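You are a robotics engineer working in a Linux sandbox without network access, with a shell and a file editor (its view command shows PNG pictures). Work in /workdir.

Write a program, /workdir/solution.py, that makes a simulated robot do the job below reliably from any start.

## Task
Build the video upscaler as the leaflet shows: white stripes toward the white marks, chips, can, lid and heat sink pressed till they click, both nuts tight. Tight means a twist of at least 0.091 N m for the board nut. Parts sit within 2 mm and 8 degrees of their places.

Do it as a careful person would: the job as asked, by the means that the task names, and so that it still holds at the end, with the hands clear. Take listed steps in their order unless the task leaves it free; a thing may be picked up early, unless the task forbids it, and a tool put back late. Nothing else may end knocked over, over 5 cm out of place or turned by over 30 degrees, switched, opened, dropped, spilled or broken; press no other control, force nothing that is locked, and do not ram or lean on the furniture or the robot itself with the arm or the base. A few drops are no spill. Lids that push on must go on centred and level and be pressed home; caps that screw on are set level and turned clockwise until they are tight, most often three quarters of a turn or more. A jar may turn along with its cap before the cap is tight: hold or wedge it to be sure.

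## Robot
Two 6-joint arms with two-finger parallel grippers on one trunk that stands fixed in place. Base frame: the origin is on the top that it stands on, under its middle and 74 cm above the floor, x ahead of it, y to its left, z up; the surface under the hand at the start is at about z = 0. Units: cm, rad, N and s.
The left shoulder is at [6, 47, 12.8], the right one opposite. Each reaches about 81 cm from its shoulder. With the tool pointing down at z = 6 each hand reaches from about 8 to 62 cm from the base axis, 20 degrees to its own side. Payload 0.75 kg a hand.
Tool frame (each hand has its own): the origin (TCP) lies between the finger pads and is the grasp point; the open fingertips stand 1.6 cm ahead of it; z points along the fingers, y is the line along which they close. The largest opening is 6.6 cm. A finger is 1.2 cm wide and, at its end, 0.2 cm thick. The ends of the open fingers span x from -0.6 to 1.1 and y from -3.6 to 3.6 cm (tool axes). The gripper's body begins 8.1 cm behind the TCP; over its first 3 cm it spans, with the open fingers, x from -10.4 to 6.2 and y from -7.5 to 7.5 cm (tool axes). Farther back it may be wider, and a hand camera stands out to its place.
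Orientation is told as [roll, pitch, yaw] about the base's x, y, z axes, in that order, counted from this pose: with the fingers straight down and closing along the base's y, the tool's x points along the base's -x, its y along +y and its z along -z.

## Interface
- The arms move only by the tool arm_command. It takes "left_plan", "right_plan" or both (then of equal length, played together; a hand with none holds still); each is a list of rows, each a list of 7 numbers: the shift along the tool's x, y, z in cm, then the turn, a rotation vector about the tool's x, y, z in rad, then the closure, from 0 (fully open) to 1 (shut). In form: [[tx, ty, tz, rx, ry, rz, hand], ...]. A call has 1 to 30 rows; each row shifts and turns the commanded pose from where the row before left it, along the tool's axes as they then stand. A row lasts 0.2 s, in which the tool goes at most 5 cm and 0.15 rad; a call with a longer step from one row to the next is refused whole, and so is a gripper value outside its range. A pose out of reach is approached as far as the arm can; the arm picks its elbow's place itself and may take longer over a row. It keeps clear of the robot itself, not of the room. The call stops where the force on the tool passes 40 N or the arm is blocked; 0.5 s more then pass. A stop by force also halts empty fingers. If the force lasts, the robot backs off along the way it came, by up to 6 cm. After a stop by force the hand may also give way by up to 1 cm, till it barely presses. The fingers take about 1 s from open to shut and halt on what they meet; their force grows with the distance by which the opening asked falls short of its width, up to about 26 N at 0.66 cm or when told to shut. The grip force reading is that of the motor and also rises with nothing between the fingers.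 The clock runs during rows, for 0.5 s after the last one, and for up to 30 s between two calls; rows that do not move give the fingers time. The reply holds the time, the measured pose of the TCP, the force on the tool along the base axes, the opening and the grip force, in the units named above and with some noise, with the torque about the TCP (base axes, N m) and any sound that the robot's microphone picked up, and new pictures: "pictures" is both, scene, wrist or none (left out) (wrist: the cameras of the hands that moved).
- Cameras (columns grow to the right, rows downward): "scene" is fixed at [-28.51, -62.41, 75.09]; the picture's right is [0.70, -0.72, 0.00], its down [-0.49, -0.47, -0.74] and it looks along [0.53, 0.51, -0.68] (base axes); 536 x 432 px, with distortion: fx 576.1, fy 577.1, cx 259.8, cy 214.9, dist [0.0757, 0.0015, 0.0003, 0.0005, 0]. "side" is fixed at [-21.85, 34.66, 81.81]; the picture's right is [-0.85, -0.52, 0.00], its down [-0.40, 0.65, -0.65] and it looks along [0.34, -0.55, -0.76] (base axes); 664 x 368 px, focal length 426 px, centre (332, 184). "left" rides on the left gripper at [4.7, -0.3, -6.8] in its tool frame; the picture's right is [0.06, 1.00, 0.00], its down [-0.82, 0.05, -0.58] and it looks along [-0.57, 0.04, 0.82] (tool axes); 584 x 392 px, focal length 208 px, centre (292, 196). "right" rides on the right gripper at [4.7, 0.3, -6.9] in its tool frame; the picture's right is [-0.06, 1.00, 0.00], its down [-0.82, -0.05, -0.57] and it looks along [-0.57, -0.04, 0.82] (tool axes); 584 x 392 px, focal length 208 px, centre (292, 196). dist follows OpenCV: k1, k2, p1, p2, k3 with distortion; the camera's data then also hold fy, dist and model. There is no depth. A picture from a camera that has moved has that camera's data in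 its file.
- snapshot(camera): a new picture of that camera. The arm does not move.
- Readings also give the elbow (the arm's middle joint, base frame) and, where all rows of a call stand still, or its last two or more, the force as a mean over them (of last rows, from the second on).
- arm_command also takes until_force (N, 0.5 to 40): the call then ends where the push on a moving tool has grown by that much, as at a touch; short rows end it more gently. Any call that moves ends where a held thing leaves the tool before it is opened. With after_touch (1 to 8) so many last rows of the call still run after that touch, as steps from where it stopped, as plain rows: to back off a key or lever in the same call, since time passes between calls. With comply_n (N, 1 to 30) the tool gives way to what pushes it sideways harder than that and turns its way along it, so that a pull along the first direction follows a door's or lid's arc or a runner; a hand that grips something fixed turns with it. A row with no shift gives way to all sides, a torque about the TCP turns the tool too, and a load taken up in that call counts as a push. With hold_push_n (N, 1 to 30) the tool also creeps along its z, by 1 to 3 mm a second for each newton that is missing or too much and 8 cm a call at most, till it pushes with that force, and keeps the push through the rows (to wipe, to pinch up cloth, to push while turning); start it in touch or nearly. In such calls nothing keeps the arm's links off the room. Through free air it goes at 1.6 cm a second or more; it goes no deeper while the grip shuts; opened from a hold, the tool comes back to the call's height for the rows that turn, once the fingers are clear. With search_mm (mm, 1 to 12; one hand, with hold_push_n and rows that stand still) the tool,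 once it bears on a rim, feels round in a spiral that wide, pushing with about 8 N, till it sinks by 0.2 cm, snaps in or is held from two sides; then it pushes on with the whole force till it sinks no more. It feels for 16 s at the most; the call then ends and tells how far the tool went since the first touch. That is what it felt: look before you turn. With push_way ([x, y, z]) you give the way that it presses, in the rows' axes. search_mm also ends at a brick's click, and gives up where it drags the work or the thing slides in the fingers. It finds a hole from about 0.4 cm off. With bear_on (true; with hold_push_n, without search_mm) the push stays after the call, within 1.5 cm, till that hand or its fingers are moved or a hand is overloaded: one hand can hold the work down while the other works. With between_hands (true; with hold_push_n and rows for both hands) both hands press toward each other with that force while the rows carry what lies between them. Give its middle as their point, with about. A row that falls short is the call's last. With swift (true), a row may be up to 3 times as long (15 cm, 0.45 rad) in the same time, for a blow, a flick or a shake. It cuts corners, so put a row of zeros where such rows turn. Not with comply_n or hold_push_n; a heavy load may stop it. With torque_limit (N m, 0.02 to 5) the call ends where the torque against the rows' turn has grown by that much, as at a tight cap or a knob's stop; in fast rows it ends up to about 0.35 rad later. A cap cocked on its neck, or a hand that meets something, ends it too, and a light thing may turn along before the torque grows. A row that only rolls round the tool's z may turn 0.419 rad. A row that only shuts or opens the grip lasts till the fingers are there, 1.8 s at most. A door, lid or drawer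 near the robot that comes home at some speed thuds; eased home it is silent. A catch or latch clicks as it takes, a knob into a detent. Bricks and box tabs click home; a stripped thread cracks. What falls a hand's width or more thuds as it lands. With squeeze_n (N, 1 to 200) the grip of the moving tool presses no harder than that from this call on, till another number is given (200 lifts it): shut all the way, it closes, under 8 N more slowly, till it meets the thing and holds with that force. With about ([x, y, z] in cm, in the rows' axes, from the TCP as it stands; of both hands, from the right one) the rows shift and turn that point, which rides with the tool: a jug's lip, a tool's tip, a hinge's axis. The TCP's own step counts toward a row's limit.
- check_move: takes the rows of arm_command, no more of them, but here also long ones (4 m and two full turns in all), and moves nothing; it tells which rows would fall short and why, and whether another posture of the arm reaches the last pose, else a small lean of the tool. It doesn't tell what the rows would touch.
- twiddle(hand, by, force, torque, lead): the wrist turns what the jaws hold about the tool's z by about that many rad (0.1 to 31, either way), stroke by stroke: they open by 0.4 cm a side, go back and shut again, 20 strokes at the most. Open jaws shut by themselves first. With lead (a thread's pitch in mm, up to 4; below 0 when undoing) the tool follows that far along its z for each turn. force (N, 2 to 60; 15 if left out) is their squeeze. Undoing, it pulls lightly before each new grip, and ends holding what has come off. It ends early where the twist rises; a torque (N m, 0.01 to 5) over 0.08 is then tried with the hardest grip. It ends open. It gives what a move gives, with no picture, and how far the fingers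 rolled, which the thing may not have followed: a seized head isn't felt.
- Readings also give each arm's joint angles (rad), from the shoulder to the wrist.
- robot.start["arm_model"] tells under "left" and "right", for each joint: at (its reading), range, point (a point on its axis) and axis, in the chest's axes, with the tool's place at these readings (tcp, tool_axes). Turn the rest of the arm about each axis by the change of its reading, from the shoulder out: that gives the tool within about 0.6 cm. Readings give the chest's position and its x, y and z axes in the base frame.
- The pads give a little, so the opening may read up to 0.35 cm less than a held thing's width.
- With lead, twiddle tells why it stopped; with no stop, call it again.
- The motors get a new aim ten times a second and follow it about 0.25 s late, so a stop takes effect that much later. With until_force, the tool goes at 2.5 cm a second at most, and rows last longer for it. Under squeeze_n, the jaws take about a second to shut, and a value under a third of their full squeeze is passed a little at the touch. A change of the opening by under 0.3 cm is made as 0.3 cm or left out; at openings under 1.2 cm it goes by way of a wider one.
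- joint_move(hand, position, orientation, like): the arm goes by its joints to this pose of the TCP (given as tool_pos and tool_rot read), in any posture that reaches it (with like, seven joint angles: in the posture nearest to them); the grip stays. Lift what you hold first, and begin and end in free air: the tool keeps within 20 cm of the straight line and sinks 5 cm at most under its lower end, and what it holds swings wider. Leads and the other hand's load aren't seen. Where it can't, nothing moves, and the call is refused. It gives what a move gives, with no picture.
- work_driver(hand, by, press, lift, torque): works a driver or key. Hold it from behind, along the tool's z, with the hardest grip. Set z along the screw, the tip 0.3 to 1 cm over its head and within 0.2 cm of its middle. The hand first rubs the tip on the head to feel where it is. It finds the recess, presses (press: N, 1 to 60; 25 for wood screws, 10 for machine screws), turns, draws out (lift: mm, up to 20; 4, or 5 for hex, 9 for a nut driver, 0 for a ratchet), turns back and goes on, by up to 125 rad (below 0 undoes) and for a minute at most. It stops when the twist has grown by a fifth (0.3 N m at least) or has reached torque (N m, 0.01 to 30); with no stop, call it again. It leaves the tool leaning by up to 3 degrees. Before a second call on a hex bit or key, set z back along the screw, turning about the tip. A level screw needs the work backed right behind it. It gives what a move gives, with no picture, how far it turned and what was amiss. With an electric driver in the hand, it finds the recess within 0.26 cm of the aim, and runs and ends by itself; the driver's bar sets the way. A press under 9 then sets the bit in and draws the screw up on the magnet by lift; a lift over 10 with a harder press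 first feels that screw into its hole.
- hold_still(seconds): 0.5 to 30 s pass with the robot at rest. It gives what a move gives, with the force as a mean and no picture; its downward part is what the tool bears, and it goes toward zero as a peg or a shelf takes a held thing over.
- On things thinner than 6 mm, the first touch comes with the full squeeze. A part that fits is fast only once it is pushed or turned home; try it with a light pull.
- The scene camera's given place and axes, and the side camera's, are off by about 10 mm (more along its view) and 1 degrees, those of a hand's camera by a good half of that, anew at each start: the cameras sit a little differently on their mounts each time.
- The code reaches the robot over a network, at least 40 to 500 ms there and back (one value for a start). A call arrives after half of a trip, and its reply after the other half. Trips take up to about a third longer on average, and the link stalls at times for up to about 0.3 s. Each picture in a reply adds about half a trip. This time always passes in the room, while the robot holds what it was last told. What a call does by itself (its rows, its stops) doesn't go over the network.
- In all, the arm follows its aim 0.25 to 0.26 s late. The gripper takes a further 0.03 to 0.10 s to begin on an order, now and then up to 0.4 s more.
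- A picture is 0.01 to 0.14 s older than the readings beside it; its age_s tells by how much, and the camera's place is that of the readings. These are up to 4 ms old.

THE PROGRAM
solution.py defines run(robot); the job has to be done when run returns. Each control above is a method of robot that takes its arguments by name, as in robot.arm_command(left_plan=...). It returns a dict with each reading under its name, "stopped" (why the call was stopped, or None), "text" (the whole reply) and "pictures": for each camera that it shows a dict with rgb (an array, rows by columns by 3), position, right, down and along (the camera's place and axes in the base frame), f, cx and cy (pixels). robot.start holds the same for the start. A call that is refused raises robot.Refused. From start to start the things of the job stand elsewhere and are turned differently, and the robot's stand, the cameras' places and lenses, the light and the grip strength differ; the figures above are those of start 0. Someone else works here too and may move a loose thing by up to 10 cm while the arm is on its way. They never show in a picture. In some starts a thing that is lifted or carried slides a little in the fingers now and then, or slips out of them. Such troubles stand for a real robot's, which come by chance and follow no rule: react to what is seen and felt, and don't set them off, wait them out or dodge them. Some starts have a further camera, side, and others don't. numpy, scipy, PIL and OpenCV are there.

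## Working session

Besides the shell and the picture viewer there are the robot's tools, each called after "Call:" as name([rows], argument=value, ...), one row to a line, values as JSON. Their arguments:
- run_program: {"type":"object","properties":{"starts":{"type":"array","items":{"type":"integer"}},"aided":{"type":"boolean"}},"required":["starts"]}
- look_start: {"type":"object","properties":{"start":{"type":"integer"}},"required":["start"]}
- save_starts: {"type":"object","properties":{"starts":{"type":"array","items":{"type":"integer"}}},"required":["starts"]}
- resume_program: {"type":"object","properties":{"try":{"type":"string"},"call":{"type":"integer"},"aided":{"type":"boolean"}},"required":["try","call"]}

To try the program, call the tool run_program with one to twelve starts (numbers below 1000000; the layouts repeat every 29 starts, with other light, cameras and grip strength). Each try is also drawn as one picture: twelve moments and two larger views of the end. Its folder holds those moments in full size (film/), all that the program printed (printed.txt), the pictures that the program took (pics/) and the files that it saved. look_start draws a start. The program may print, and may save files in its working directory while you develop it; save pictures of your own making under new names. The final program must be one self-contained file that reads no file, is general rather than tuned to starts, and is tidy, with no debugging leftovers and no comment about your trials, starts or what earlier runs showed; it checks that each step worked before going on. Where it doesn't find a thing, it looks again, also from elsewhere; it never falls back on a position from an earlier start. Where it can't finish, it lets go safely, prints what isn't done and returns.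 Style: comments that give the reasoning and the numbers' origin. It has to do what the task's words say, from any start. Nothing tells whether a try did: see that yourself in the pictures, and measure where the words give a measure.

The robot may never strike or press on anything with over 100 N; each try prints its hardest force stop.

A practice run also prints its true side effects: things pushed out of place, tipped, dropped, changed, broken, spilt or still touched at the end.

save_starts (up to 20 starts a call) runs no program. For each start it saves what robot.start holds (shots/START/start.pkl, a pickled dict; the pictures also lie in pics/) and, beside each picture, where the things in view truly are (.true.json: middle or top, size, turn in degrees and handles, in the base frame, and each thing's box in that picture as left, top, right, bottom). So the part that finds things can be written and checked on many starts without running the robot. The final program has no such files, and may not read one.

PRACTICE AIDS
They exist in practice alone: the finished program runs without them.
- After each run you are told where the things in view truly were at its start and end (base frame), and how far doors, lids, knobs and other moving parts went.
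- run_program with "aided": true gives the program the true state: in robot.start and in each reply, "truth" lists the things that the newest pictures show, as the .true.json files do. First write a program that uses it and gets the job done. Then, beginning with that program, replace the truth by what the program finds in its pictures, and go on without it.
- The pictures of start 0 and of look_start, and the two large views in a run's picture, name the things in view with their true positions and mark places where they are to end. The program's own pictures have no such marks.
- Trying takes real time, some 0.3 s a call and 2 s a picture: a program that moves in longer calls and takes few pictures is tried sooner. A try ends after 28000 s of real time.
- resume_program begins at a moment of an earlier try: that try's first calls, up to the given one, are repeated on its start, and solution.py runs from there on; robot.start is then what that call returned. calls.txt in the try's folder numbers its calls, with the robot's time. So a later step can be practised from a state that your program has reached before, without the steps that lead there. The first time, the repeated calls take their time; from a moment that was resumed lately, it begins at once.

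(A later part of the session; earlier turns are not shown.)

View /tmp/m.png

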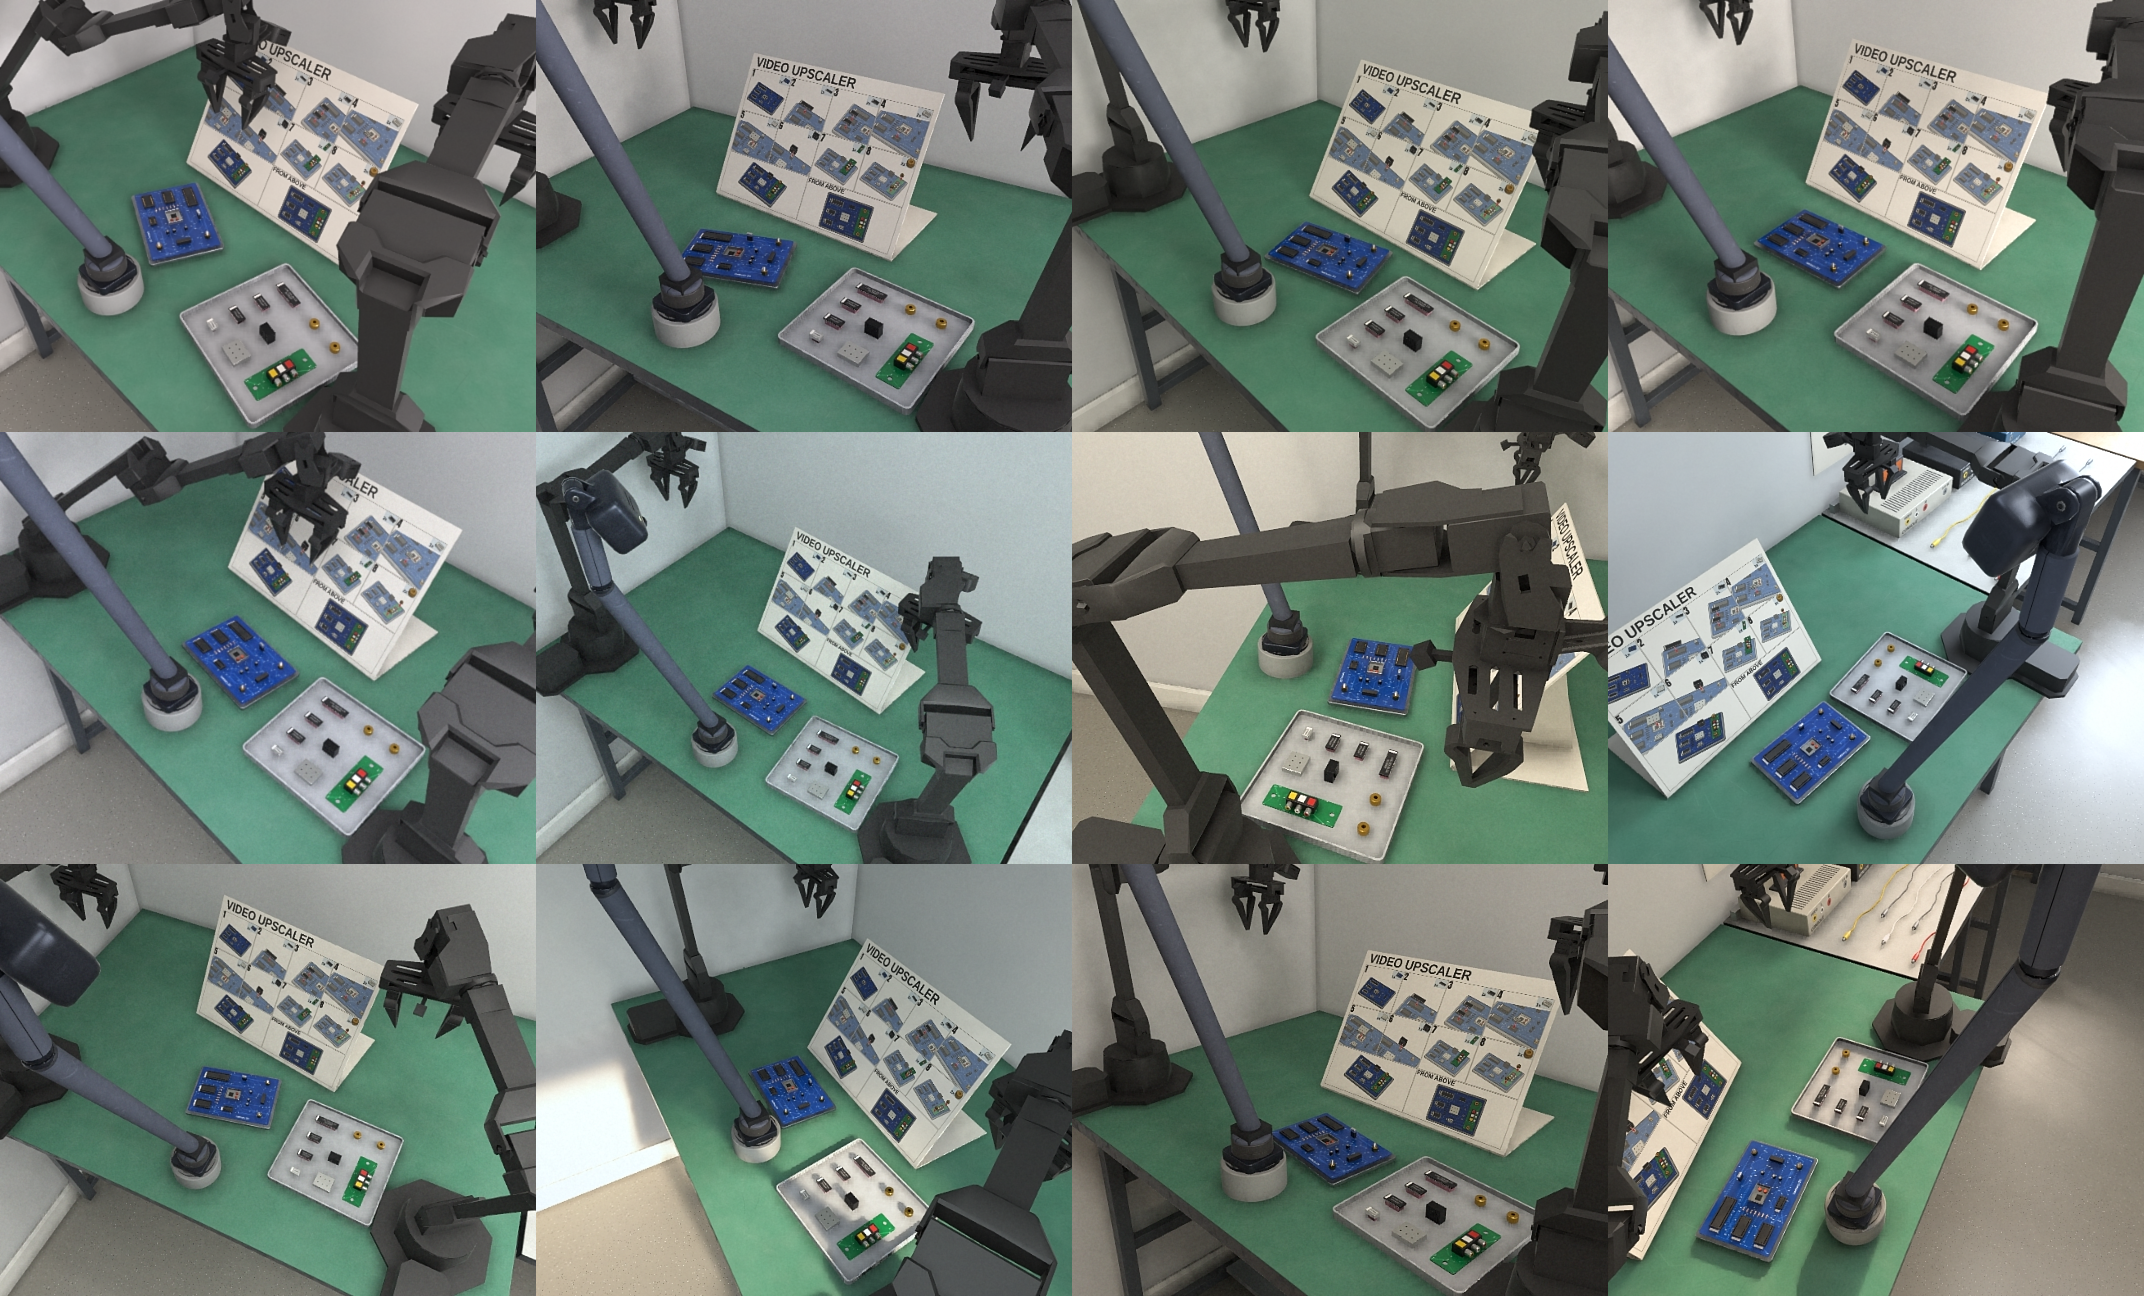

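```bash
cd /workdir; python3 -c "
import pickle,json,glob,os
import numpy as np
for i in range(29):
    th={}
    for f in glob.glob(f'shots/{i}/pics/*.true.json'):
        for t in json.load(open(f))['things']: th.setdefault((t['name'],tuple(t['centre'])),t)
    tr=[t for t in th.values() if t['name']=='chip tray'][0]
    a=np.radians(tr['yaw']);R=np.array([[np.cos(a),-np.sin(a)],[np.sin(a),np.cos(a)]])
    print(i,tr['size'],[(t['name'][:5],*np.round(R.T@(np.array(t['centre'][:2])-tr['centre'][:2]),1).tolist(),int(t['yaw']-tr['yaw'])) for t in sorted(th.values(),key=lambda t:t['name']) if t['name'] not in('chip tray','leaflet','upscaler board')])
"; cat shots/0/pics/000_left.true.json
```

```text
0 [22.2, 21.2, 1.3] [('board', 2.0, 6.8, 0), ('board', 7.2, 6.8, 0), ('clock', -6.3, -6.9, 0), ('frame', -6.0, 2.1, 0), ('frame', -6.1, -2.5, 0), ('heat ', -0.3, -0.6, 0), ('long ', -5.0, 6.6, 0), ('outpu', 6.1, -2.5, 0), ('shiel', -0.3, -6.2, 0)]
1 [22.2, 21.2, 1.3] [('board', 1.9, 6.8, 0), ('board', 7.1, 6.9, 0), ('clock', -6.2, -7.1, 0), ('frame', -6.0, 2.0, 0), ('frame', -6.1, -2.6, 0), ('heat ', -0.2, -0.6, 0), ('long ', -5.1, 6.6, 0), ('outpu', 6.2, -2.4, 0), ('shiel', -0.1, -6.2, 0)]
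2 [22.2, 21.2, 1.3] [('board', 2.0, 6.8, 0), ('board', 7.2, 6.8, 0), ('clock', -6.2, -7.0, 0), ('frame', -6.0, 2.0, 0), ('frame', -6.0, -2.6, 0), ('heat ', -0.2, -0.6, 0), ('long ', -5.0, 6.6, 0), ('outpu', 6.2, -2.4, 0), ('shiel', -0.2, -6.2, 0)]
3 [22.2, 21.2, 1.3] [('board', 2.0, 6.8, 0), ('board', 7.2, 6.8, 0), ('clock', -6.2, -7.0, 0), ('frame', -6.0, 2.0, 0), ('frame', -5.9, -2.6, 0), ('heat ', -0.2, -0.6, 0), ('long ', -5.0, 6.6, 0), ('outpu', 6.3, -2.4, 0), ('shiel', -0.2, -6.2, 0)]
4 [22.2, 21.2, 1.3] [('board', 2.1, 6.7, 0), ('board', 7.3, 6.7, 0), ('clock', -6.3, -7.0, 0), ('frame', -6.0, 2.0, 0), ('frame', -6.0, -2.6, 0), ('heat ', -0.2, -0.6, 0), ('long ', -5.0, 6.6, 0), ('outpu', 6.2, -2.5, 0), ('shiel', -0.2, -6.2, 0)]
5 [22.2, 21.2, 1.3] [('board', 2.0, 6.7, 0), ('board', 7.2, 6.7, 0), ('clock', -6.2, -7.0, 0), ('frame', -5.9, 1.9, 0), ('frame', -6.0, -2.6, 0), ('heat ', -0.2, -0.7, 0), ('long ', -4.9, 6.6, 0), ('outpu', 6.2, -2.5, 0), ('shiel', -0.2, -6.2, 0)]
6 [22.2, 21.2, 1.3] [('board', 2.0, 6.8, 0), ('board', 7.1, 6.8, 0), ('clock', -6.2, -7.1, 0), ('frame', -6.1, 2.0, 0), ('frame', -6.0, -2.7, 0), ('heat ', -0.2, -0.6, 0), ('long ', -5.1, 6.6, 0), ('outpu', 6.1, -2.4, 0), ('shiel', -0.2, -6.2, 0)]
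7 [22.2, 21.2, 1.3] [('board', 2.0, 6.8, 0), ('board', 7.1, 6.8, 0), ('clock', -6.2, -7.1, 0), ('frame', -6.0, 1.9, 0), ('frame', -6.0, -2.7, 0), ('heat ', -0.2, -0.6, 0), ('long ', -5.1, 6.6, 0), ('outpu', 6.2, -2.3, 0), ('shiel', -0.2, -6.2, 0)]
8 [22.2, 21.2, 1.3] [('board', 2.0, 6.8, 0), ('board', 7.2, 6.9, 0), ('clock', -6.1, -6.9, 0), ('frame', -6.0, 2.1, 0), ('frame', -6.0, -2.5, 0), ('heat ', -0.2, -0.5, 0), ('long ', -5.0, 6.6, 0), ('outpu', 6.2, -2.4, 0), ('shiel', -0.2, -6.1, 0)]
9 [22.2, 21.2, 1.3] [('board', 1.9, 6.8, 0), ('board', 7.2, 6.9, 0), ('clock', -6.2, -7.0, 0), ('frame', -6.0, 1.9, 0), ('frame', -6.0, -2.6, 0), ('heat ', -0.3, -0.6, 0), ('long ', -5.0, 6.6, 0), ('outpu', 6.2, -2.4, 0), ('shiel', -0.2, -6.2, 0)]
10 [22.2, 21.2, 1.3] [('board', 2.0, 6.8, 0), ('board', 7.2, 6.8, 0), ('clock', -6.3, -6.9, 0), ('frame', -6.1, 2.1, 0), ('frame', -6.0, -2.5, 0), ('heat ', -0.3, -0.6, 0), ('long ', -5.0, 6.6, 0), ('outpu', 6.2, -2.4, 0), ('shiel', -0.3, -6.2, 0)]
11 [22.2, 21.2, 1.3] [('board', 2.0, 6.8, 0), ('board', 7.2, 6.8, 0), ('clock', -6.1, -7.0, 0), ('frame', -5.9, 2.0, 0), ('frame', -6.0, -2.6, 0), ('heat ', -0.1, -0.6, 0), ('long ', -5.0, 6.6, 0), ('outpu', 6.2, -2.4, 0), ('shiel', -0.1, -6.2, 0)]
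12 [22.2, 21.2, 1.3] [('board', 2.0, 6.8, 0), ('board', 7.2, 6.8, 0), ('clock', -6.2, -7.0, 0), ('frame', -6.0, 2.0, 0), ('frame', -5.9, -2.5, 0), ('heat ', -0.2, -0.6, 0), ('long ', -5.0, 6.7, 0), ('outpu', 6.2, -2.4, 0), ('shiel', -0.2, -6.2, 0)]
13 [22.2, 21.2, 1.3] [('board', 2.0, 6.8, 0), ('board', 7.2, 6.9, 0), ('clock', -6.2, -7.0, 0), ('frame', -5.9, 1.9, 0), ('frame', -6.0, -2.7, 0), ('heat ', -0.2, -0.6, 0), ('long ', -5.0, 6.5, 0), ('outpu', 6.2, -2.4, 0), ('shiel', -0.1, -6.3, 0)]
14 [22.2, 21.2, 1.3] [('board', 2.0, 6.8, 0), ('board', 7.2, 6.8, 0), ('clock', -6.2, -6.9, 0), ('frame', -6.0, 2.0, 0), ('frame', -6.0, -2.6, 0), ('heat ', -0.2, -0.6, 0), ('long ', -5.0, 6.7, 0), ('outpu', 6.2, -2.5, 0), ('shiel', -0.2, -6.2, 0)]
15 [22.2, 21.2, 1.3] [('board', 2.0, 6.9, 0), ('board', 7.1, 6.8, 0), ('clock', -6.2, -7.0, 0), ('frame', -6.1, 2.1, 0), ('frame', -6.0, -2.5, 0), ('heat ', -0.3, -0.5, 0), ('long ', -5.0, 6.7, 0), ('outpu', 6.2, -2.4, 0), ('shiel', -0.3, -6.1, 0)]
16 [22.2, 21.2, 1.3] [('board', 2.1, 6.9, 0), ('board', 7.3, 6.8, 0), ('clock', -6.2, -6.9, 0), ('frame', -6.0, 2.1, 0), ('frame', -5.9, -2.5, 0), ('heat ', -0.2, -0.6, 0), ('long ', -4.9, 6.7, 0), ('outpu', 6.3, -2.4, 0), ('shiel', -0.2, -6.2, 0)]
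17 [22.2, 21.2, 1.3] [('board', 2.0, 6.8, 0), ('board', 7.2, 6.9, 0), ('clock', -6.2, -7.0, 0), ('frame', -6.0, 2.0, 0), ('frame', -6.0, -2.6, 0), ('heat ', -0.2, -0.6, 0), ('long ', -5.0, 6.6, 0), ('outpu', 6.2, -2.4, 0), ('shiel', -0.2, -6.2, 0)]
18 [22.2, 21.2, 1.3] [('board', 2.0, 6.8, 0), ('board', 7.2, 6.9, 0), ('clock', -6.1, -7.1, 0), ('frame', -6.0, 1.9, 0), ('frame', -5.9, -2.7, 0), ('heat ', -0.1, -0.6, 0), ('long ', -5.0, 6.5, 0), ('outpu', 6.3, -2.4, 0), ('shiel', -0.1, -6.2, 0)]
19 [22.2, 21.2, 1.3] [('board', 2.0, 6.8, 0), ('board', 7.2, 6.7, 0), ('clock', -6.1, -7.0, 0), ('frame', -6.0, 2.0, 0), ('frame', -5.9, -2.6, 0), ('heat ', -0.2, -0.6, 0), ('long ', -5.0, 6.6, 0), ('outpu', 6.3, -2.5, 0), ('shiel', -0.2, -6.2, 0)]
20 [22.2, 21.2, 1.3] [('board', 1.9, 6.8, 0), ('board', 7.1, 6.8, 0), ('clock', -6.2, -7.0, 0), ('frame', -6.0, 2.0, 0), ('frame', -6.0, -2.6, 0), ('heat ', -0.2, -0.6, 0), ('long ', -5.1, 6.6, 0), ('outpu', 6.2, -2.4, 0), ('shiel', -0.2, -6.2, 0)]
21 [22.2, 21.2, 1.3] [('board', 2.0, 6.8, 0), ('board', 7.2, 6.8, 0), ('clock', -6.2, -7.0, 0), ('frame', -6.0, 2.0, 0), ('frame', -6.0, -2.6, 0), ('heat ', -0.2, -0.6, 0), ('long ', -4.9, 6.6, 0), ('outpu', 6.2, -2.4, 0), ('shiel', -0.2, -6.2, 0)]
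22 [22.2, 21.2, 1.3] [('board', 2.0, 6.8, 0), ('board', 7.2, 6.8, 0), ('clock', -6.2, -7.1, 0), ('frame', -6.0, 1.9, 0), ('frame', -6.0, -2.7, 0), ('heat ', -0.1, -0.6, 0), ('long ', -5.1, 6.6, 0), ('outpu', 6.2, -2.4, 0), ('shiel', -0.1, -6.2, 0)]
23 [22.2, 21.2, 1.3] [('board', 1.9, 6.8, 0), ('board', 7.1, 6.7, 0), ('clock', -6.2, -7.1, 0), ('frame', -6.1, 2.0, 0), ('frame', -6.0, -2.6, 0), ('heat ', -0.3, -0.6, 0), ('long ', -5.1, 6.6, 0), ('outpu', 6.2, -2.5, 0), ('shiel', -0.3, -6.2, 0)]
24 [22.2, 21.2, 1.3] [('board', 2.0, 6.8, 0), ('board', 7.2, 6.8, 0), ('clock', -6.2, -7.0, 0), ('frame', -6.0, 2.0, 0), ('frame', -6.0, -2.6, 0), ('heat ', -0.2, -0.6, 0), ('long ', -5.0, 6.6, 0), ('outpu', 6.2, -2.4, 0), ('shiel', -0.2, -6.2, 0)]
25 [22.2, 21.2, 1.3] [('board', 2.0, 6.8, 0), ('board', 7.2, 6.8, 0), ('clock', -6.2, -7.0, 0), ('frame', -6.0, 2.0, 0), ('frame', -6.0, -2.7, 0), ('heat ', -0.2, -0.6, 0), ('long ', -5.1, 6.6, 0), ('outpu', 6.2, -2.4, 0), ('shiel', -0.2, -6.2, 0)]
26 [22.2, 21.2, 1.3] [('board', 2.0, 6.8, 0), ('board', 7.2, 6.8, 0), ('clock', -6.2, -7.0, 0), ('frame', -6.0, 2.0, 0), ('frame', -6.0, -2.6, 0), ('heat ', -0.1, -0.6, 0), ('long ', -5.0, 6.6, 0), ('outpu', 6.3, -2.3, 0), ('shiel', -0.1, -6.2, 0)]
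27 [22.2, 21.2, 1.3] [('board', 2.0, 6.7, 0), ('board', 7.2, 6.8, 0), ('clock', -6.2, -7.0, 0), ('frame', -6.0, 1.9, 0), ('frame', -6.0, -2.6, 0), ('heat ', -0.2, -0.7, 0), ('long ', -4.9, 6.6, 0), ('outpu', 6.2, -2.5, 0), ('shiel', -0.3, -6.2, 0)]
28 [22.2, 21.2, 1.3] [('board', 1.9, 6.8, 0), ('board', 7.1, 6.8, 0), ('clock', -6.2, -7.0, 0), ('frame', -6.0, 1.9, 0), ('frame', -6.0, -2.7, 0), ('heat ', -0.2, -0.6, 0), ('long ', -5.0, 6.5, 0), ('outpu', 6.2, -2.4, 0), ('shiel', -0.2, -6.2, 0)]
{"time_s": 0.0, "things": [{"name": "upscaler board", "centre": [17.9, 5.4, 1.7], "size": [19.6, 13.6, 3.3], "yaw": -117.0, "tilt": 0, "foot_top_z": [0.0, 3.3], "box": [226, 0, 438, 99]}, {"name": "output board", "centre": [7.8, -30.8, 1.1], "size": [3.8, 10.6, 1.5], "yaw": -103.0, "tilt": 0, "foot_top_z": [0.4, 1.9]}, {"name": "long scaler chip", "centre": [19.2, -22.0, 1.2], "size": [5.2, 1.6, 0.7], "yaw": -103.0, "tilt": 0, "foot_top_z": [0.9, 1.5]}, {"name": "frame store chip", "centre": [15.0, -20.0, 1.2], "size": [3.2, 1.6, 0.7], "yaw": -103.0, "tilt": 0, "foot_top_z": [0.9, 1.5]}, {"name": "frame store chip", "centre": [10.5, -18.9, 1.2], "size": [3.2, 1.6, 0.7], "yaw": -103.0, "tilt": 0, "foot_top_z": [0.9, 1.5]}, {"name": "clock can", "centre": [6.3, -17.7, 1.3], "size": [2.0, 1.3, 0.9], "yaw": -103.0, "tilt": 0, "foot_top_z": [0.9, 1.7]}, {"name": "shield lid", "centre": [5.6, -23.7, 0.8], "size": [3.6, 3.0, 0.8], "yaw": -103.0, "tilt": 0, "foot_top_z": [0.4, 1.2]}, {"name": "heat sink", "centre": [11.1, -25.0, 1.5], "size": [2.4, 1.3, 2.2], "yaw": -103.0, "tilt": 0, "foot_top_z": [0.4, 2.6]}, {"name": "board nut", "centre": [17.8, -28.9, 1.0], "size": [1.5, 1.5, 1.2], "yaw": -103.0, "tilt": 0, "foot_top_z": [0.4, 1.6]}, {"name": "board nut", "centre": [16.6, -33.9, 1.0],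 "size": [1.5, 1.5, 1.2], "yaw": -103.0, "tilt": 0, "foot_top_z": [0.4, 1.6]}, {"name": "leaflet", "centre": [40.8, -3.0, 13.3], "size": [42.0, 19.3, 26.5], "yaw": -91.0, "tilt": 0, "foot_top_z": [0.0, 26.5], "box": [0, 108, 472, 392]}, {"name": "chip tray", "centre": [11.6, -25.4, 0.7], "size": [22.2, 21.2, 1.3], "yaw": -103.0, "tilt": 0, "foot_top_z": [0.0, 1.3], "box": [0, 0, 119, 44]}]}
```

Call:
look_start(start=1)

```text
time_s: 0.0
left_tool_pos: [39.64, 46.95, 27.93]
left_tool_rot: [0.002, 0.014, 0.001]
left_ft_force: [0.8, 0.3, 0.6]
left_moment: [0.0, -0.01, 0.0]
left_finger_gap: 6.6
left_finger_force: 0.1
left_joint angles: [0.003, -0.052, 0.0, 1.463, -0.002, 1.747, 0.002]
left_elbow: [10.3, 47.0, 43.09]
right_tool_pos: [30.12, -34.96, 28.44]
right_tool_rot: [-0.004, 0.011, 0.002]
right_ft_force: [0.4, 0.7, 0.2]
right_moment: [0.0, -0.01, 0.0]
right_finger_gap: 6.6
right_finger_force: 0.1
right_joint angles: [0.463, -0.274, 0.0, 1.674, 0.002, 1.754, 0.459]
right_elbow: [3.89, -48.1, 43.3]
chest position: [-0.01, 0.01, 12.81]
chest axes: [[1.0, 0.0004, 0.0], [-0.0004, 1.0, 0.0], [0.0, 0.0, 1.0]]
pictures: runs/003_start1/pics/000_scene.png, runs/003_start1/pics/000_right.png, runs/003_start1/pics/000_left.png, runs/003_start1/pics/000_side.png
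```

View /workdir/runs/003_start1/pics/000_scene.png

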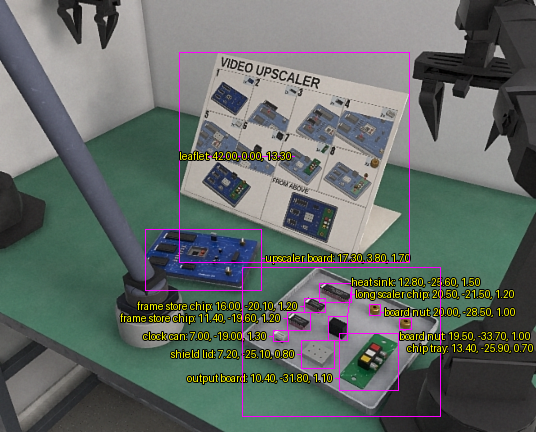

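```bash
cd /workdir; ls -R runs | head -30; python3 -c "
from PIL import Image
im=Image.open('shots/1/pics/000_scene.png').crop((170,40,420,270)).resize((1250,1150),Image.LANCZOS);im.save('/tmp/a.png')"
```

```text
runs:
003_start1

runs/003_start1:
pics

runs/003_start1/pics:
000_left.json
000_left.png
000_right.json
000_right.png
000_scene.json
000_scene.png
000_side.json
000_side.png
```

View /tmp/a.png

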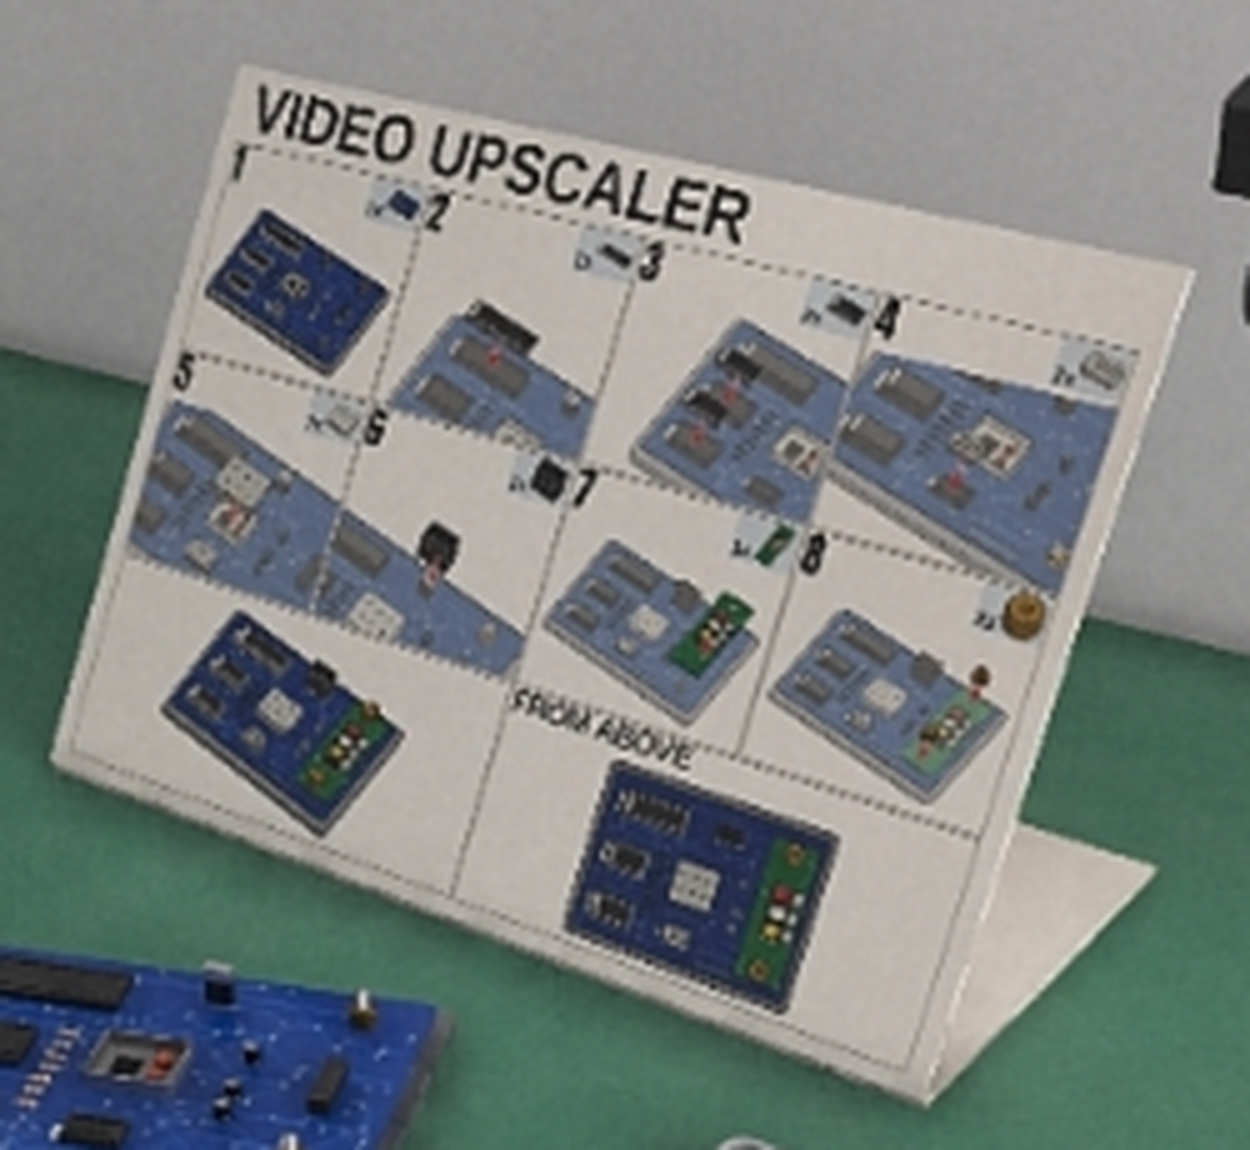

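```bash
mkdir -p /workdir/dev; cd /workdir; cat > dev/base.py <<'EOF'
import numpy as np, pickle, time, os
from scipy.spatial.transform import Rotation as Rot
R0=np.diag([-1.,1,-1])
def rpy2R(r): return Rot.from_euler('xyz',r).as_matrix()@R0
def R2rpy(R): return Rot.from_matrix(R@R0).as_euler('xyz')
class Arm:
    def __init__(s,robot,side):
        s.robot=robot; s.side=side; s.last=robot.start; s.grip=0.
        s.p,s.R=s.meas(); s.log=[]
    def meas(s):
        return np.array(s.last[s.side+'_tool_pos'],float),rpy2R(s.last[s.side+'_tool_rot'])
    def rows(s,p,R,step=3.,astep=.14,grip=None):
        g=s.grip if grip is None else grip
        rv=Rot.from_matrix(s.R.T@R).as_rotvec(); d=np.array(p)-s.p
        n=int(max(1,np.ceil(np.linalg.norm(d)/step),np.ceil(np.linalg.norm(rv)/astep)))
        out=[]
        for k in range(n):
            Rk=s.R@Rot.from_rotvec(rv*k/n).as_matrix()
            out.append([*(Rk.T@d/n).tolist(),*(rv/n).tolist(),g])
        return out
    def go(s,p,R,step=3.,astep=.14,grip=None,pic=False,wait=0,**kw):
        rows=s.rows(p,R,step,astep,grip)
        if grip is not None: s.grip=grip
        rows+= [[0,0,0,0,0,0,s.grip]]*wait
        while rows:
            a,rows=rows[:30],rows[30:]
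            k=dict(kw)
            if pic and not rows: k['pictures']='wrist'
            s.last=s.robot.arm_command(**{s.side+'_plan':a},**k)
            if s.last['stopped']: break
        s.p=np.array(p,float); s.R=R
        s.log.append((s.p.copy(),s.R.copy(),s.last))
        return s.last
EOF
cat > dev/e1.py <<'EOF'
def run(robot):
    print(os.getcwd(),os.listdir('.'),os.path.exists('/workdir/dev'),os.cpu_count())
    T={}
    for t in robot.start['truth']: T.setdefault(t['name'],t)
    print(robot.start['truth'])
    a=Arm(robot,'right')
    b=np.array(T['upscaler board']['centre']); tr=np.array(T['chip tray']['centre'])
    def v(p,rpy):
        t=time.time()
        r=a.go(p,rpy2R(rpy),pic=True,wait=2)
        print('cmd',np.round(p,2),rpy,'meas',r['right_tool_pos'],r['right_tool_rot'],r['right_ft_force'],r['stopped'],r['time_s'],round(time.time()-t,1))
        return r
    h=np.pi/2
    r=v([tr[0],tr[1],15],[0,0,h]); print(r['text'])
    v([tr[0],tr[1],8],[0,0,h])
    for n in ['long scaler chip','frame store chip','clock can','shield lid','heat sink','board nut','output board']:
        c=T[n]['centre']; v([c[0],c[1],5.5],[0,0,h])
    v([b[0],b[1],14],[0,0,h])
    v([b[0],b[1],8],[0,0,h])
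    for dx,dy in [(-4,-6),(4,-6),(4,0),(-4,0),(-4,5),(0,5),(4,5)]:
        v([b[0]+dx,b[1]+dy,6],[0,0,h])
    v([b[0],b[1],8],[0,0,0])
    v([b[0],b[1]-4,6],[0,0,0])
    v([b[0],b[1]+4,6],[0,0,0])
    v([b[0]+8,b[1]-8,18],[0,-.6,0])
    v([b[0]+8,b[1]+2,18],[0,-.6,0])
    v([b[0]+8,b[1]-8,11],[0,-.6,0])
    pickle.dump(a.log,open('log.pkl','wb'))
EOF
cat dev/base.py dev/e1.py > solution.py
```

```text
(no output)
```

Call:
run_program(starts=[3], aided=true)

```text
start 3: the program ran to its end; ended at 47 s after 24 calls; force stops 0; side effects: none; picture: runs/004_start3/film.png
truly, at the start (base frame, cm): upscaler board middle [18.8, 2.0, 1.7], turned -87.0 degrees; output board middle [12.8, -31.6, 1.1], turned -89.0 degrees; long scaler chip middle [21.6, -20.2, 1.2], turned -89.0 degrees; frame store chip middle [17.0, -19.3, 1.2], turned -89.0 degrees; frame store chip middle [12.4, -19.4, 1.2], turned -89.0 degrees; clock can middle [8.0, -19.2, 1.3], turned -89.0 degrees; shield lid middle [8.9, -25.2, 0.8], turned -89.0 degrees; heat sink middle [14.5, -25.1, 1.5], turned -89.0 degrees; board nut middle [21.9, -27.2, 1.0], turned -89.0 degrees; board nut middle [22.0, -32.4, 1.0], turned -89.0 degrees; chip tray middle [15.1, -25.3, 0.7], turned -89.0 degrees; leaflet middle [41.7, -1.9, 13.3], turned -91.0 degrees
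truly, at the end (base frame, cm): upscaler board middle [15.9, 2.0, 1.7], turned -93.0 degrees; output board middle [12.8, -31.6, 1.1], turned -89.0 degrees; long scaler chip middle [21.6, -20.2, 1.2], turned -89.0 degrees; frame store chip middle [17.0, -19.3, 1.2], turned -89.0 degrees; frame store chip middle [12.4, -19.4, 1.2], turned -89.0 degrees; clock can middle [8.0, -19.2, 1.3], turned -89.0 degrees; shield lid middle [8.9, -25.2, 0.8], turned -89.0 degrees; heat sink middle [14.5, -25.1, 1.5], turned -89.0 degrees; board nut middle [21.9, -27.2, 1.0], turned -89.0 degrees; board nut middle [22.0, -32.4, 1.0], turned -89.0 degrees; leaflet middle [41.7, -1.9, 13.3], turned -91.0 degrees; chip tray middle [15.1, -25.3, 0.7], turned -89.0 degrees
one 8.4 1.2
cmd [  8.  -19.2   5.5] [0, 0, 1.5707963267948966] meas [8.35, -19.29, 5.19] [-0.012, 0.016, 1.569] [0.4, 4.8, -1.8] None 10.4 1.6
cmd [  8.9 -25.2   5.5] [0, 0, 1.5707963267948966] meas [9.08, -25.17, 5.43] [-0.012, 0.007, 1.571] [0.1, 4.8, -1.1] None 12.1 1.6
cmd [ 14.5 -25.1   5.5] [0, 0, 1.5707963267948966] meas [14.59, -25.68, 5.36] [-0.01, 0.012, 1.573] [-1.7, -3.3, -0.1] None 13.6 1.3
cmd [ 21.9 -27.2   5.5] [0, 0, 1.5707963267948966] meas [21.88, -27.49, 5.53] [-0.009, 0.007, 1.574] [-3.3, -1.8, -0.7] None 15.4 1.4
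cmd [ 12.8 -31.6   5.5] [0, 0, 1.5707963267948966] meas [13.3, -31.43, 5.6] [-0.012, 0.0, 1.569] [2.2, 3.3, -1.4] None 17.3 1.6
cmd [18.8  2.  14. ] [0, 0, 1.5707963267948966] meas [18.98, 1.67, 13.75] [-0.011, 0.012, 1.571] [-2.1, -7.0, -2.1] None 20.9 2.5
cmd [18.8  2.   8. ] [0, 0, 1.5707963267948966] meas [19.02, 1.93, 8.26] [-0.014, 0.002, 1.574] [-0.1, 2.1, 1.2] None 22.4 1.4
cmd [14.8 -4.   6. ] [0, 0, 1.5707963267948966] meas [15.08, -4.2, 4.98] [-0.007, 0.028, 1.571] [2.3, 6.5, -1.1] None 24.1 1.4
cmd [22.8 -4.   6. ] [0, 0, 1.5707963267948966] meas [22.92, -4.32, 5.86] [-0.01, 0.011, 1.567] [-1.6, -4.9, 0.2] None 25.8 1.4
cmd [22.8  2.   6. ] [0, 0, 1.5707963267948966] meas [22.93, 1.64, 5.78] [-0.01, 0.012, 1.572] [-2.8, -6.9, -0.2] None 27.4 1.4
cmd [14.8  2.   6. ] [0, 0, 1.5707963267948966] meas [17.15, 1.46, 4.75] [-0.024, 0.032, 1.546] [6.6, 7.5, -0.9] None 29.1 2.2
cmd [14.8  7.   6. ] [0, 0, 1.5707963267948966] meas [15.29, 6.66, 5.66] [-0.016, 0.014, 1.572] [-1.1, -8.8, -1.1] None 30.7 1.6
cmd [18.8  7.   6. ] [0, 0, 1.5707963267948966] meas [19.19, 6.69, 5.7] [-0.014, 0.014, 1.565] [-2.5, -9.4, -0.7] None 32.2 1.2
cmd [22.8  7.   6. ] [0, 0, 1.5707963267948966] meas [23.26, 6.71, 5.73] [-0.012, 0.014, 1.566] [-2.5, -8.7, -0.9] None 33.7 1.2
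cmd [18.8  2.   8. ] [0, 0, 0] meas [19.28, 1.81, 6.64] [-0.031, -0.002, 0.004] [2.2, 8.7, -0.8] None 37.3 2.7
cmd [18.8 -2.   6. ] [0, 0, 0] meas [18.97, -2.15, 4.91] [-0.028, -0.002, 0.003] [2.3, 6.3, -0.8] None 38.8 1.3
cmd [18.8  6.   6. ] [0, 0, 0] meas [19.05, 5.71, 5.76] [-0.011, -0.007, 0.0] [-1.7, -8.3, -1.2] None 40.5 1.6
cmd [26.8 -6.  18. ] [0, -0.6, 0] meas [26.83, -5.98, 17.23] [-0.031, -0.6, 0.014] [0.7, 6.4, 0.0] None 43.0 1.8
cmd [26.8  4.  18. ] [0, -0.6, 0] meas [26.97, 3.71, 17.75] [-0.017, -0.609, 0.005] [-1.6, -7.4, -2.2] None 45.0 1.5
cmd [26.8 -6.  11. ] [0, -0.6, 0] meas [26.79, -5.91, 10.06] [-0.033, -0.6, 0.016] [1.5, 6.1, -1.0] None 47.1 1.7
```

```bash
cd /workdir; ls -R runs/004_start3 | head -80; head -c 2500 runs/004_start3/printed.txt; echo; cat runs/004_start3/calls.txt | cut -c1-200
```

```text
runs/004_start3:
calls.txt
film
film.png
log.pkl
pics
printed.txt
solution.py

runs/004_start3/film:
00_0s.png
01_5s.png
02_10s.png
03_10s.png
04_15s.png
05_21s.png
06_27s.png
07_34s.png
08_39s.png
09_39s.png
10_45s.png
11_47s.png

runs/004_start3/pics:
000_left.json
000_left.png
000_right.json
000_right.png
000_scene.json
000_scene.png
000_side.json
000_side.png
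001_right.json
001_right.png
002_right.json
002_right.png
004_right.json
004_right.png
005_right.json
005_right.png
006_right.json
006_right.png
008_right.json
008_right.png
009_right.json
009_right.png
010_right.json
010_right.png
012_right.json
012_right.png
013_right.json
013_right.png
015_right.json
015_right.png
016_right.json
016_right.png
017_right.json
017_right.png
018_right.json
018_right.png
020_right.json
020_right.png
021_right.json
021_right.png
022_right.json
022_right.png
023_right.json
023_right.png
025_right.json
025_right.png
026_right.json
026_right.png
028_right.json
028_right.png
029_right.json
029_right.png
030_right.json
030_right.png
032_right.json
032_right.png
/workdir/runs/004_start3 ['.link', 'solution.py', 'printed.txt', 'pics'] True 2
[{'name': 'upscaler board', 'centre': [18.8, 2.0, 1.7], 'size': [19.6, 13.6, 3.3], 'yaw': -87.0, 'tilt': 0, 'foot_top_z': [0.0, 3.3]}, {'name': 'output board', 'centre': [12.8, -31.6, 1.1], 'size': [3.8, 10.6, 1.5], 'yaw': -89.0, 'tilt': 0, 'foot_top_z': [0.4, 1.9]}, {'name': 'long scaler chip', 'centre': [21.6, -20.2, 1.2], 'size': [5.2, 1.6, 0.7], 'yaw': -89.0, 'tilt': 0, 'foot_top_z': [0.9, 1.5]}, {'name': 'frame store chip', 'centre': [17.0, -19.3, 1.2], 'size': [3.2, 1.6, 0.7], 'yaw': -89.0, 'tilt': 0, 'foot_top_z': [0.9, 1.5]}, {'name': 'frame store chip', 'centre': [12.4, -19.4, 1.2], 'size': [3.2, 1.6, 0.7], 'yaw': -89.0, 'tilt': 0, 'foot_top_z': [0.9, 1.5]}, {'name': 'clock can', 'centre': [8.0, -19.2, 1.3], 'size': [2.0, 1.3, 0.9], 'yaw': -89.0, 'tilt': 0, 'foot_top_z': [0.9, 1.7]}, {'name': 'shield lid', 'centre': [8.9, -25.2, 0.8], 'size': [3.6, 3.0, 0.8], 'yaw': -89.0, 'tilt': 0, 'foot_top_z': [0.4, 1.2]}, {'name': 'heat sink', 'centre': [14.5, -25.1, 1.5], 'size': [2.4, 1.3, 2.2], 'yaw': -89.0, 'tilt':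 0, 'foot_top_z': [0.4, 2.6]}, {'name': 'board nut', 'centre': [21.9, -27.2, 1.0], 'size': [1.5, 1.5, 1.2], 'yaw': -89.0, 'tilt': 0, 'foot_top_z': [0.4, 1.6]}, {'name': 'board nut', 'centre': [22.0, -32.4, 1.0], 'size': [1.5, 1.5, 1.2], 'yaw': -89.0, 'tilt': 0, 'foot_top_z': [0.4, 1.6]}, {'name': 'chip tray', 'centre': [15.1, -25.3, 0.7], 'size': [22.2, 21.2, 1.3], 'yaw': -89.0, 'tilt': 0, 'foot_top_z': [0.0, 1.3]}, {'name': 'leaflet', 'centre': [41.7, -1.9, 13.3], 'size': [42.0, 19.3, 26.5], 'yaw': -91.0, 'tilt': 0, 'foot_top_z': [0.0, 26.5]}]
cmd [ 15.1 -25.3  15. ] [0, 0, 1.5707963267948966] meas [15.29, -25.33, 15.18] [-0.012, -0.002, 1.565] [0.6, 0.4, 2.4] None 3.4 2.5
time_s: 3.4
left_tool_pos: [39.6, 47.06, 23.66]
left_tool_rot: [0.0, 0.014, 0.0]
left_ft_force: [-0.9, -0.3, -0.4]
left_mean force: [-0.88, 0.07, -1.18]
left_moment: [-0.01, -0.09, 0.02]
left_finger_gap: 6.59
left_finger_force: 0.0
left_joint angles: [-0.002, -0.068, 0.0, 1.623, 0.0, 1.602, -0.003]
left_elbow: [9.9, 47.0, 43.09]
right_tool_pos: [15.29, -25.33, 15.18]
right_tool_rot: [-0.012, -0.002, 1.565]
right_ft_force: [0.6, 0.4, 2.4]
right_mean force: [0.12, 0.43, 2.11]
right_moment: [-0.1, 0.07, -0.01]
right_finger_gap: 6.59
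right_finger_force: 0.0
right_joint angles: [1.175, -0.379, 0.0, 2.21, -0.01, 1.304, -0.387]
right_elbow: [3.91, -52.11, 42.9]
right joints allow a turn about the tool's 
1 3.4 s arm_command
2 5.2 s arm_command
3 6.9 s arm_command
4 8.4 s arm_command
5 10.4 s arm_command
6 12.1 s arm_command
7 13.6 s arm_command
8 15.4 s arm_command
9 17.3 s arm_command
10 20.9 s arm_command
11 22.4 s arm_command
12 24.1 s arm_command
13 25.8 s arm_command
14 27.4 s arm_command
15 29.1 s arm_command
16 30.7 s arm_command
17 32.2 s arm_command
18 33.7 s arm_command
19 37.3 s arm_command
20 38.8 s arm_command
21 40.5 s arm_command
22 43.0 s arm_command
23 45.0 s arm_command
24 47.1 s arm_command
```

View /workdir/runs/004_start3/film.png

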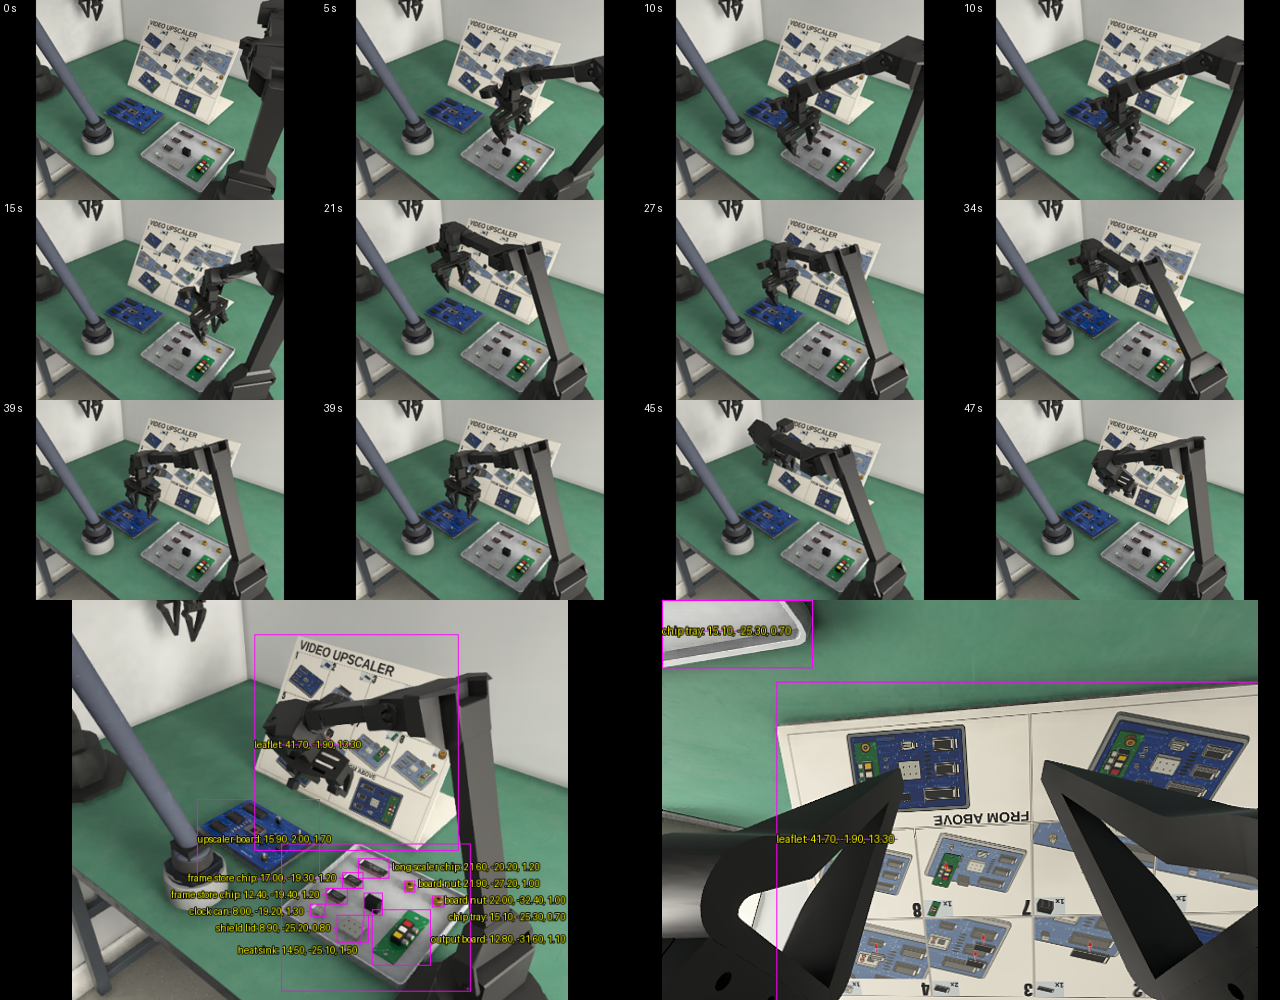

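```bash
cd /workdir; cat > dev/mont.py <<'EOF'
import sys
from PIL import Image, ImageDraw
def mont(files,cols=3,scale=1.,crop=None,out='/tmp/m.png',labels=None):
    ims=[]
    for i,f in enumerate(files):
        im=Image.open(f).convert('RGB') if isinstance(f,str) else Image.fromarray(f)
        if crop: im=im.crop(crop)
        if scale!=1: im=im.resize((int(im.width*scale),int(im.height*scale)),Image.LANCZOS)
        l=labels[i] if labels else (f.split('/')[-1] if isinstance(f,str) else str(i))
        ImageDraw.Draw(im).text((3,3),l,fill=(255,255,0)); ims.append(im)
    W=max(i.width for i in ims);H=max(i.height for i in ims)
    M=Image.new('RGB',(W*min(cols,len(ims)),H*((len(ims)+cols-1)//cols)))
    for k,im in enumerate(ims): M.paste(im,((k%cols)*W,(k//cols)*H))
    M.save(out)
if __name__=='__main__':
    a=sys.argv[1:]
    crop=None if a[3]=='-' else tuple(map(int,a[3].split(',')))
    mont(a[4:],int(a[1]),float(a[2]),crop,a[0])
EOF
P=runs/004_start3/pics; python3 dev/mont.py /tmp/m.png 3 1.1 - $(ls $P/*right.png | sed -n 2,10p);python3 dev/mont.py /tmp/m2.png 3 1.1 - $(ls $P/*right.png | sed -n 11,22p); python3 -c "
import pickle
L=pickle.load(open('runs/004_start3/log.pkl','rb'))
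print(L[0][2]['text']); print(L[14][2]['text'])
for l in L: print([(t['centre'],t['yaw']) for t in l[2]['truth'] if t['name'].startswith('ups')])
print(L[0][2].keys())"
```

```text
time_s: 3.4
left_tool_pos: [39.6, 47.06, 23.66]
left_tool_rot: [0.0, 0.014, 0.0]
left_ft_force: [-0.9, -0.3, -0.4]
left_mean force: [-0.88, 0.07, -1.18]
left_moment: [-0.01, -0.09, 0.02]
left_finger_gap: 6.59
left_finger_force: 0.0
left_joint angles: [-0.002, -0.068, 0.0, 1.623, 0.0, 1.602, -0.003]
left_elbow: [9.9, 47.0, 43.09]
right_tool_pos: [15.29, -25.33, 15.18]
right_tool_rot: [-0.012, -0.002, 1.565]
right_ft_force: [0.6, 0.4, 2.4]
right_mean force: [0.12, 0.43, 2.11]
right_moment: [-0.1, 0.07, -0.01]
right_finger_gap: 6.59
right_finger_force: 0.0
right_joint angles: [1.175, -0.379, 0.0, 2.21, -0.01, 1.304, -0.387]
right_elbow: [3.91, -52.11, 42.9]
right joints allow a turn about the tool's z of: [3.316, -2.618]
chest position: [0.0, 0.01, 12.79]
chest axes: [[1.0, 0.0, 0.0], [0.0, 1.0, 0.0], [0.0, 0.0, 1.0]]
time_s: 29.1
left_tool_pos: [39.6, 47.08, 23.67]
left_tool_rot: [0.0, 0.015, 0.0]
left_ft_force: [-0.4, -0.6, -0.1]
left_mean force: [-0.3, 0.2, 0.13]
left_moment: [-0.03, -0.05, 0.01]
left_finger_gap: 6.59
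left_finger_force: 0.0
left_joint angles: [-0.003, -0.066, 0.0, 1.621, 0.0, 1.606, -0.003]
left_elbow: [9.9, 47.0, 43.09]
right_tool_pos: [17.15, 1.46, 4.75]
right_tool_rot: [-0.024, 0.032, 1.546]
right_ft_force: [6.6, 7.5, -0.9]
right_mean force: [7.67, 7.34, -0.95]
right_moment: [-0.11, -0.13, 0.07]
right_finger_gap: 6.59
right_finger_force: 0.1
right_joint angles: [1.356, 0.599, 0.0, 1.297, -0.031, 1.274, -0.182]
right_elbow: [10.58, -25.69, 34.21]
right joints allow a turn about the tool's z of: [3.142, -2.793]
chest position: [0.0, 0.01, 12.79]
chest axes: [[1.0, 0.0, 0.0], [0.0, 1.0, 0.0], [0.0, 0.0, 1.0]]
[([18.8, 2.0, 1.7], -87.0)]
[([18.8, 2.0, 1.7], -87.0)]
[([18.8, 2.0, 1.7], -87.0)]
[([18.8, 2.0, 1.7], -87.0)]
[([18.8, 2.0, 1.7], -87.0)]
[([18.8, 2.0, 1.7], -87.0)]
[([18.8, 2.0, 1.7], -87.0)]
[([18.8, 2.0, 1.7], -87.0)]
[([18.8, 2.0, 1.7], -87.0)]
[([18.8, 2.0, 1.7], -87.0)]
[([18.8, 2.0, 1.7], -87.0)]
[([18.8, 2.0, 1.7], -87.0)]
[([18.8, 2.0, 1.7], -87.0)]
[([18.8, 2.0, 1.7], -87.0)]
[([16.3, 2.0, 1.7], -93.0)]
[([15.9, 2.0, 1.7], -93.0)]
[([15.9, 2.0, 1.7], -93.0)]
[([15.9, 2.0, 1.7], -93.0)]
[([15.9, 2.0, 1.7], -93.0)]
[([15.9, 2.0, 1.7], -93.0)]
[([15.9, 2.0, 1.7], -93.0)]
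[([15.9, 2.0, 1.7], -93.0)]
[([15.9, 2.0, 1.7], -93.0)]
[([15.9, 2.0, 1.7], -93.0)]
dict_keys(['stopped', 'text', 'time_s', 'left_tool_pos', 'left_tool_rot', 'left_ft_force', 'left_mean force', 'left_moment', 'left_finger_gap', 'left_finger_force', 'left_joint angles', 'left_elbow', 'right_tool_pos', 'right_tool_rot', 'right_ft_force', 'right_mean force', 'right_moment', 'right_finger_gap', 'right_finger_force', 'right_joint angles', 'right_elbow', "right joints allow a turn about the tool's z of", 'chest position', 'chest axes', 'truth', 'pictures'])
```

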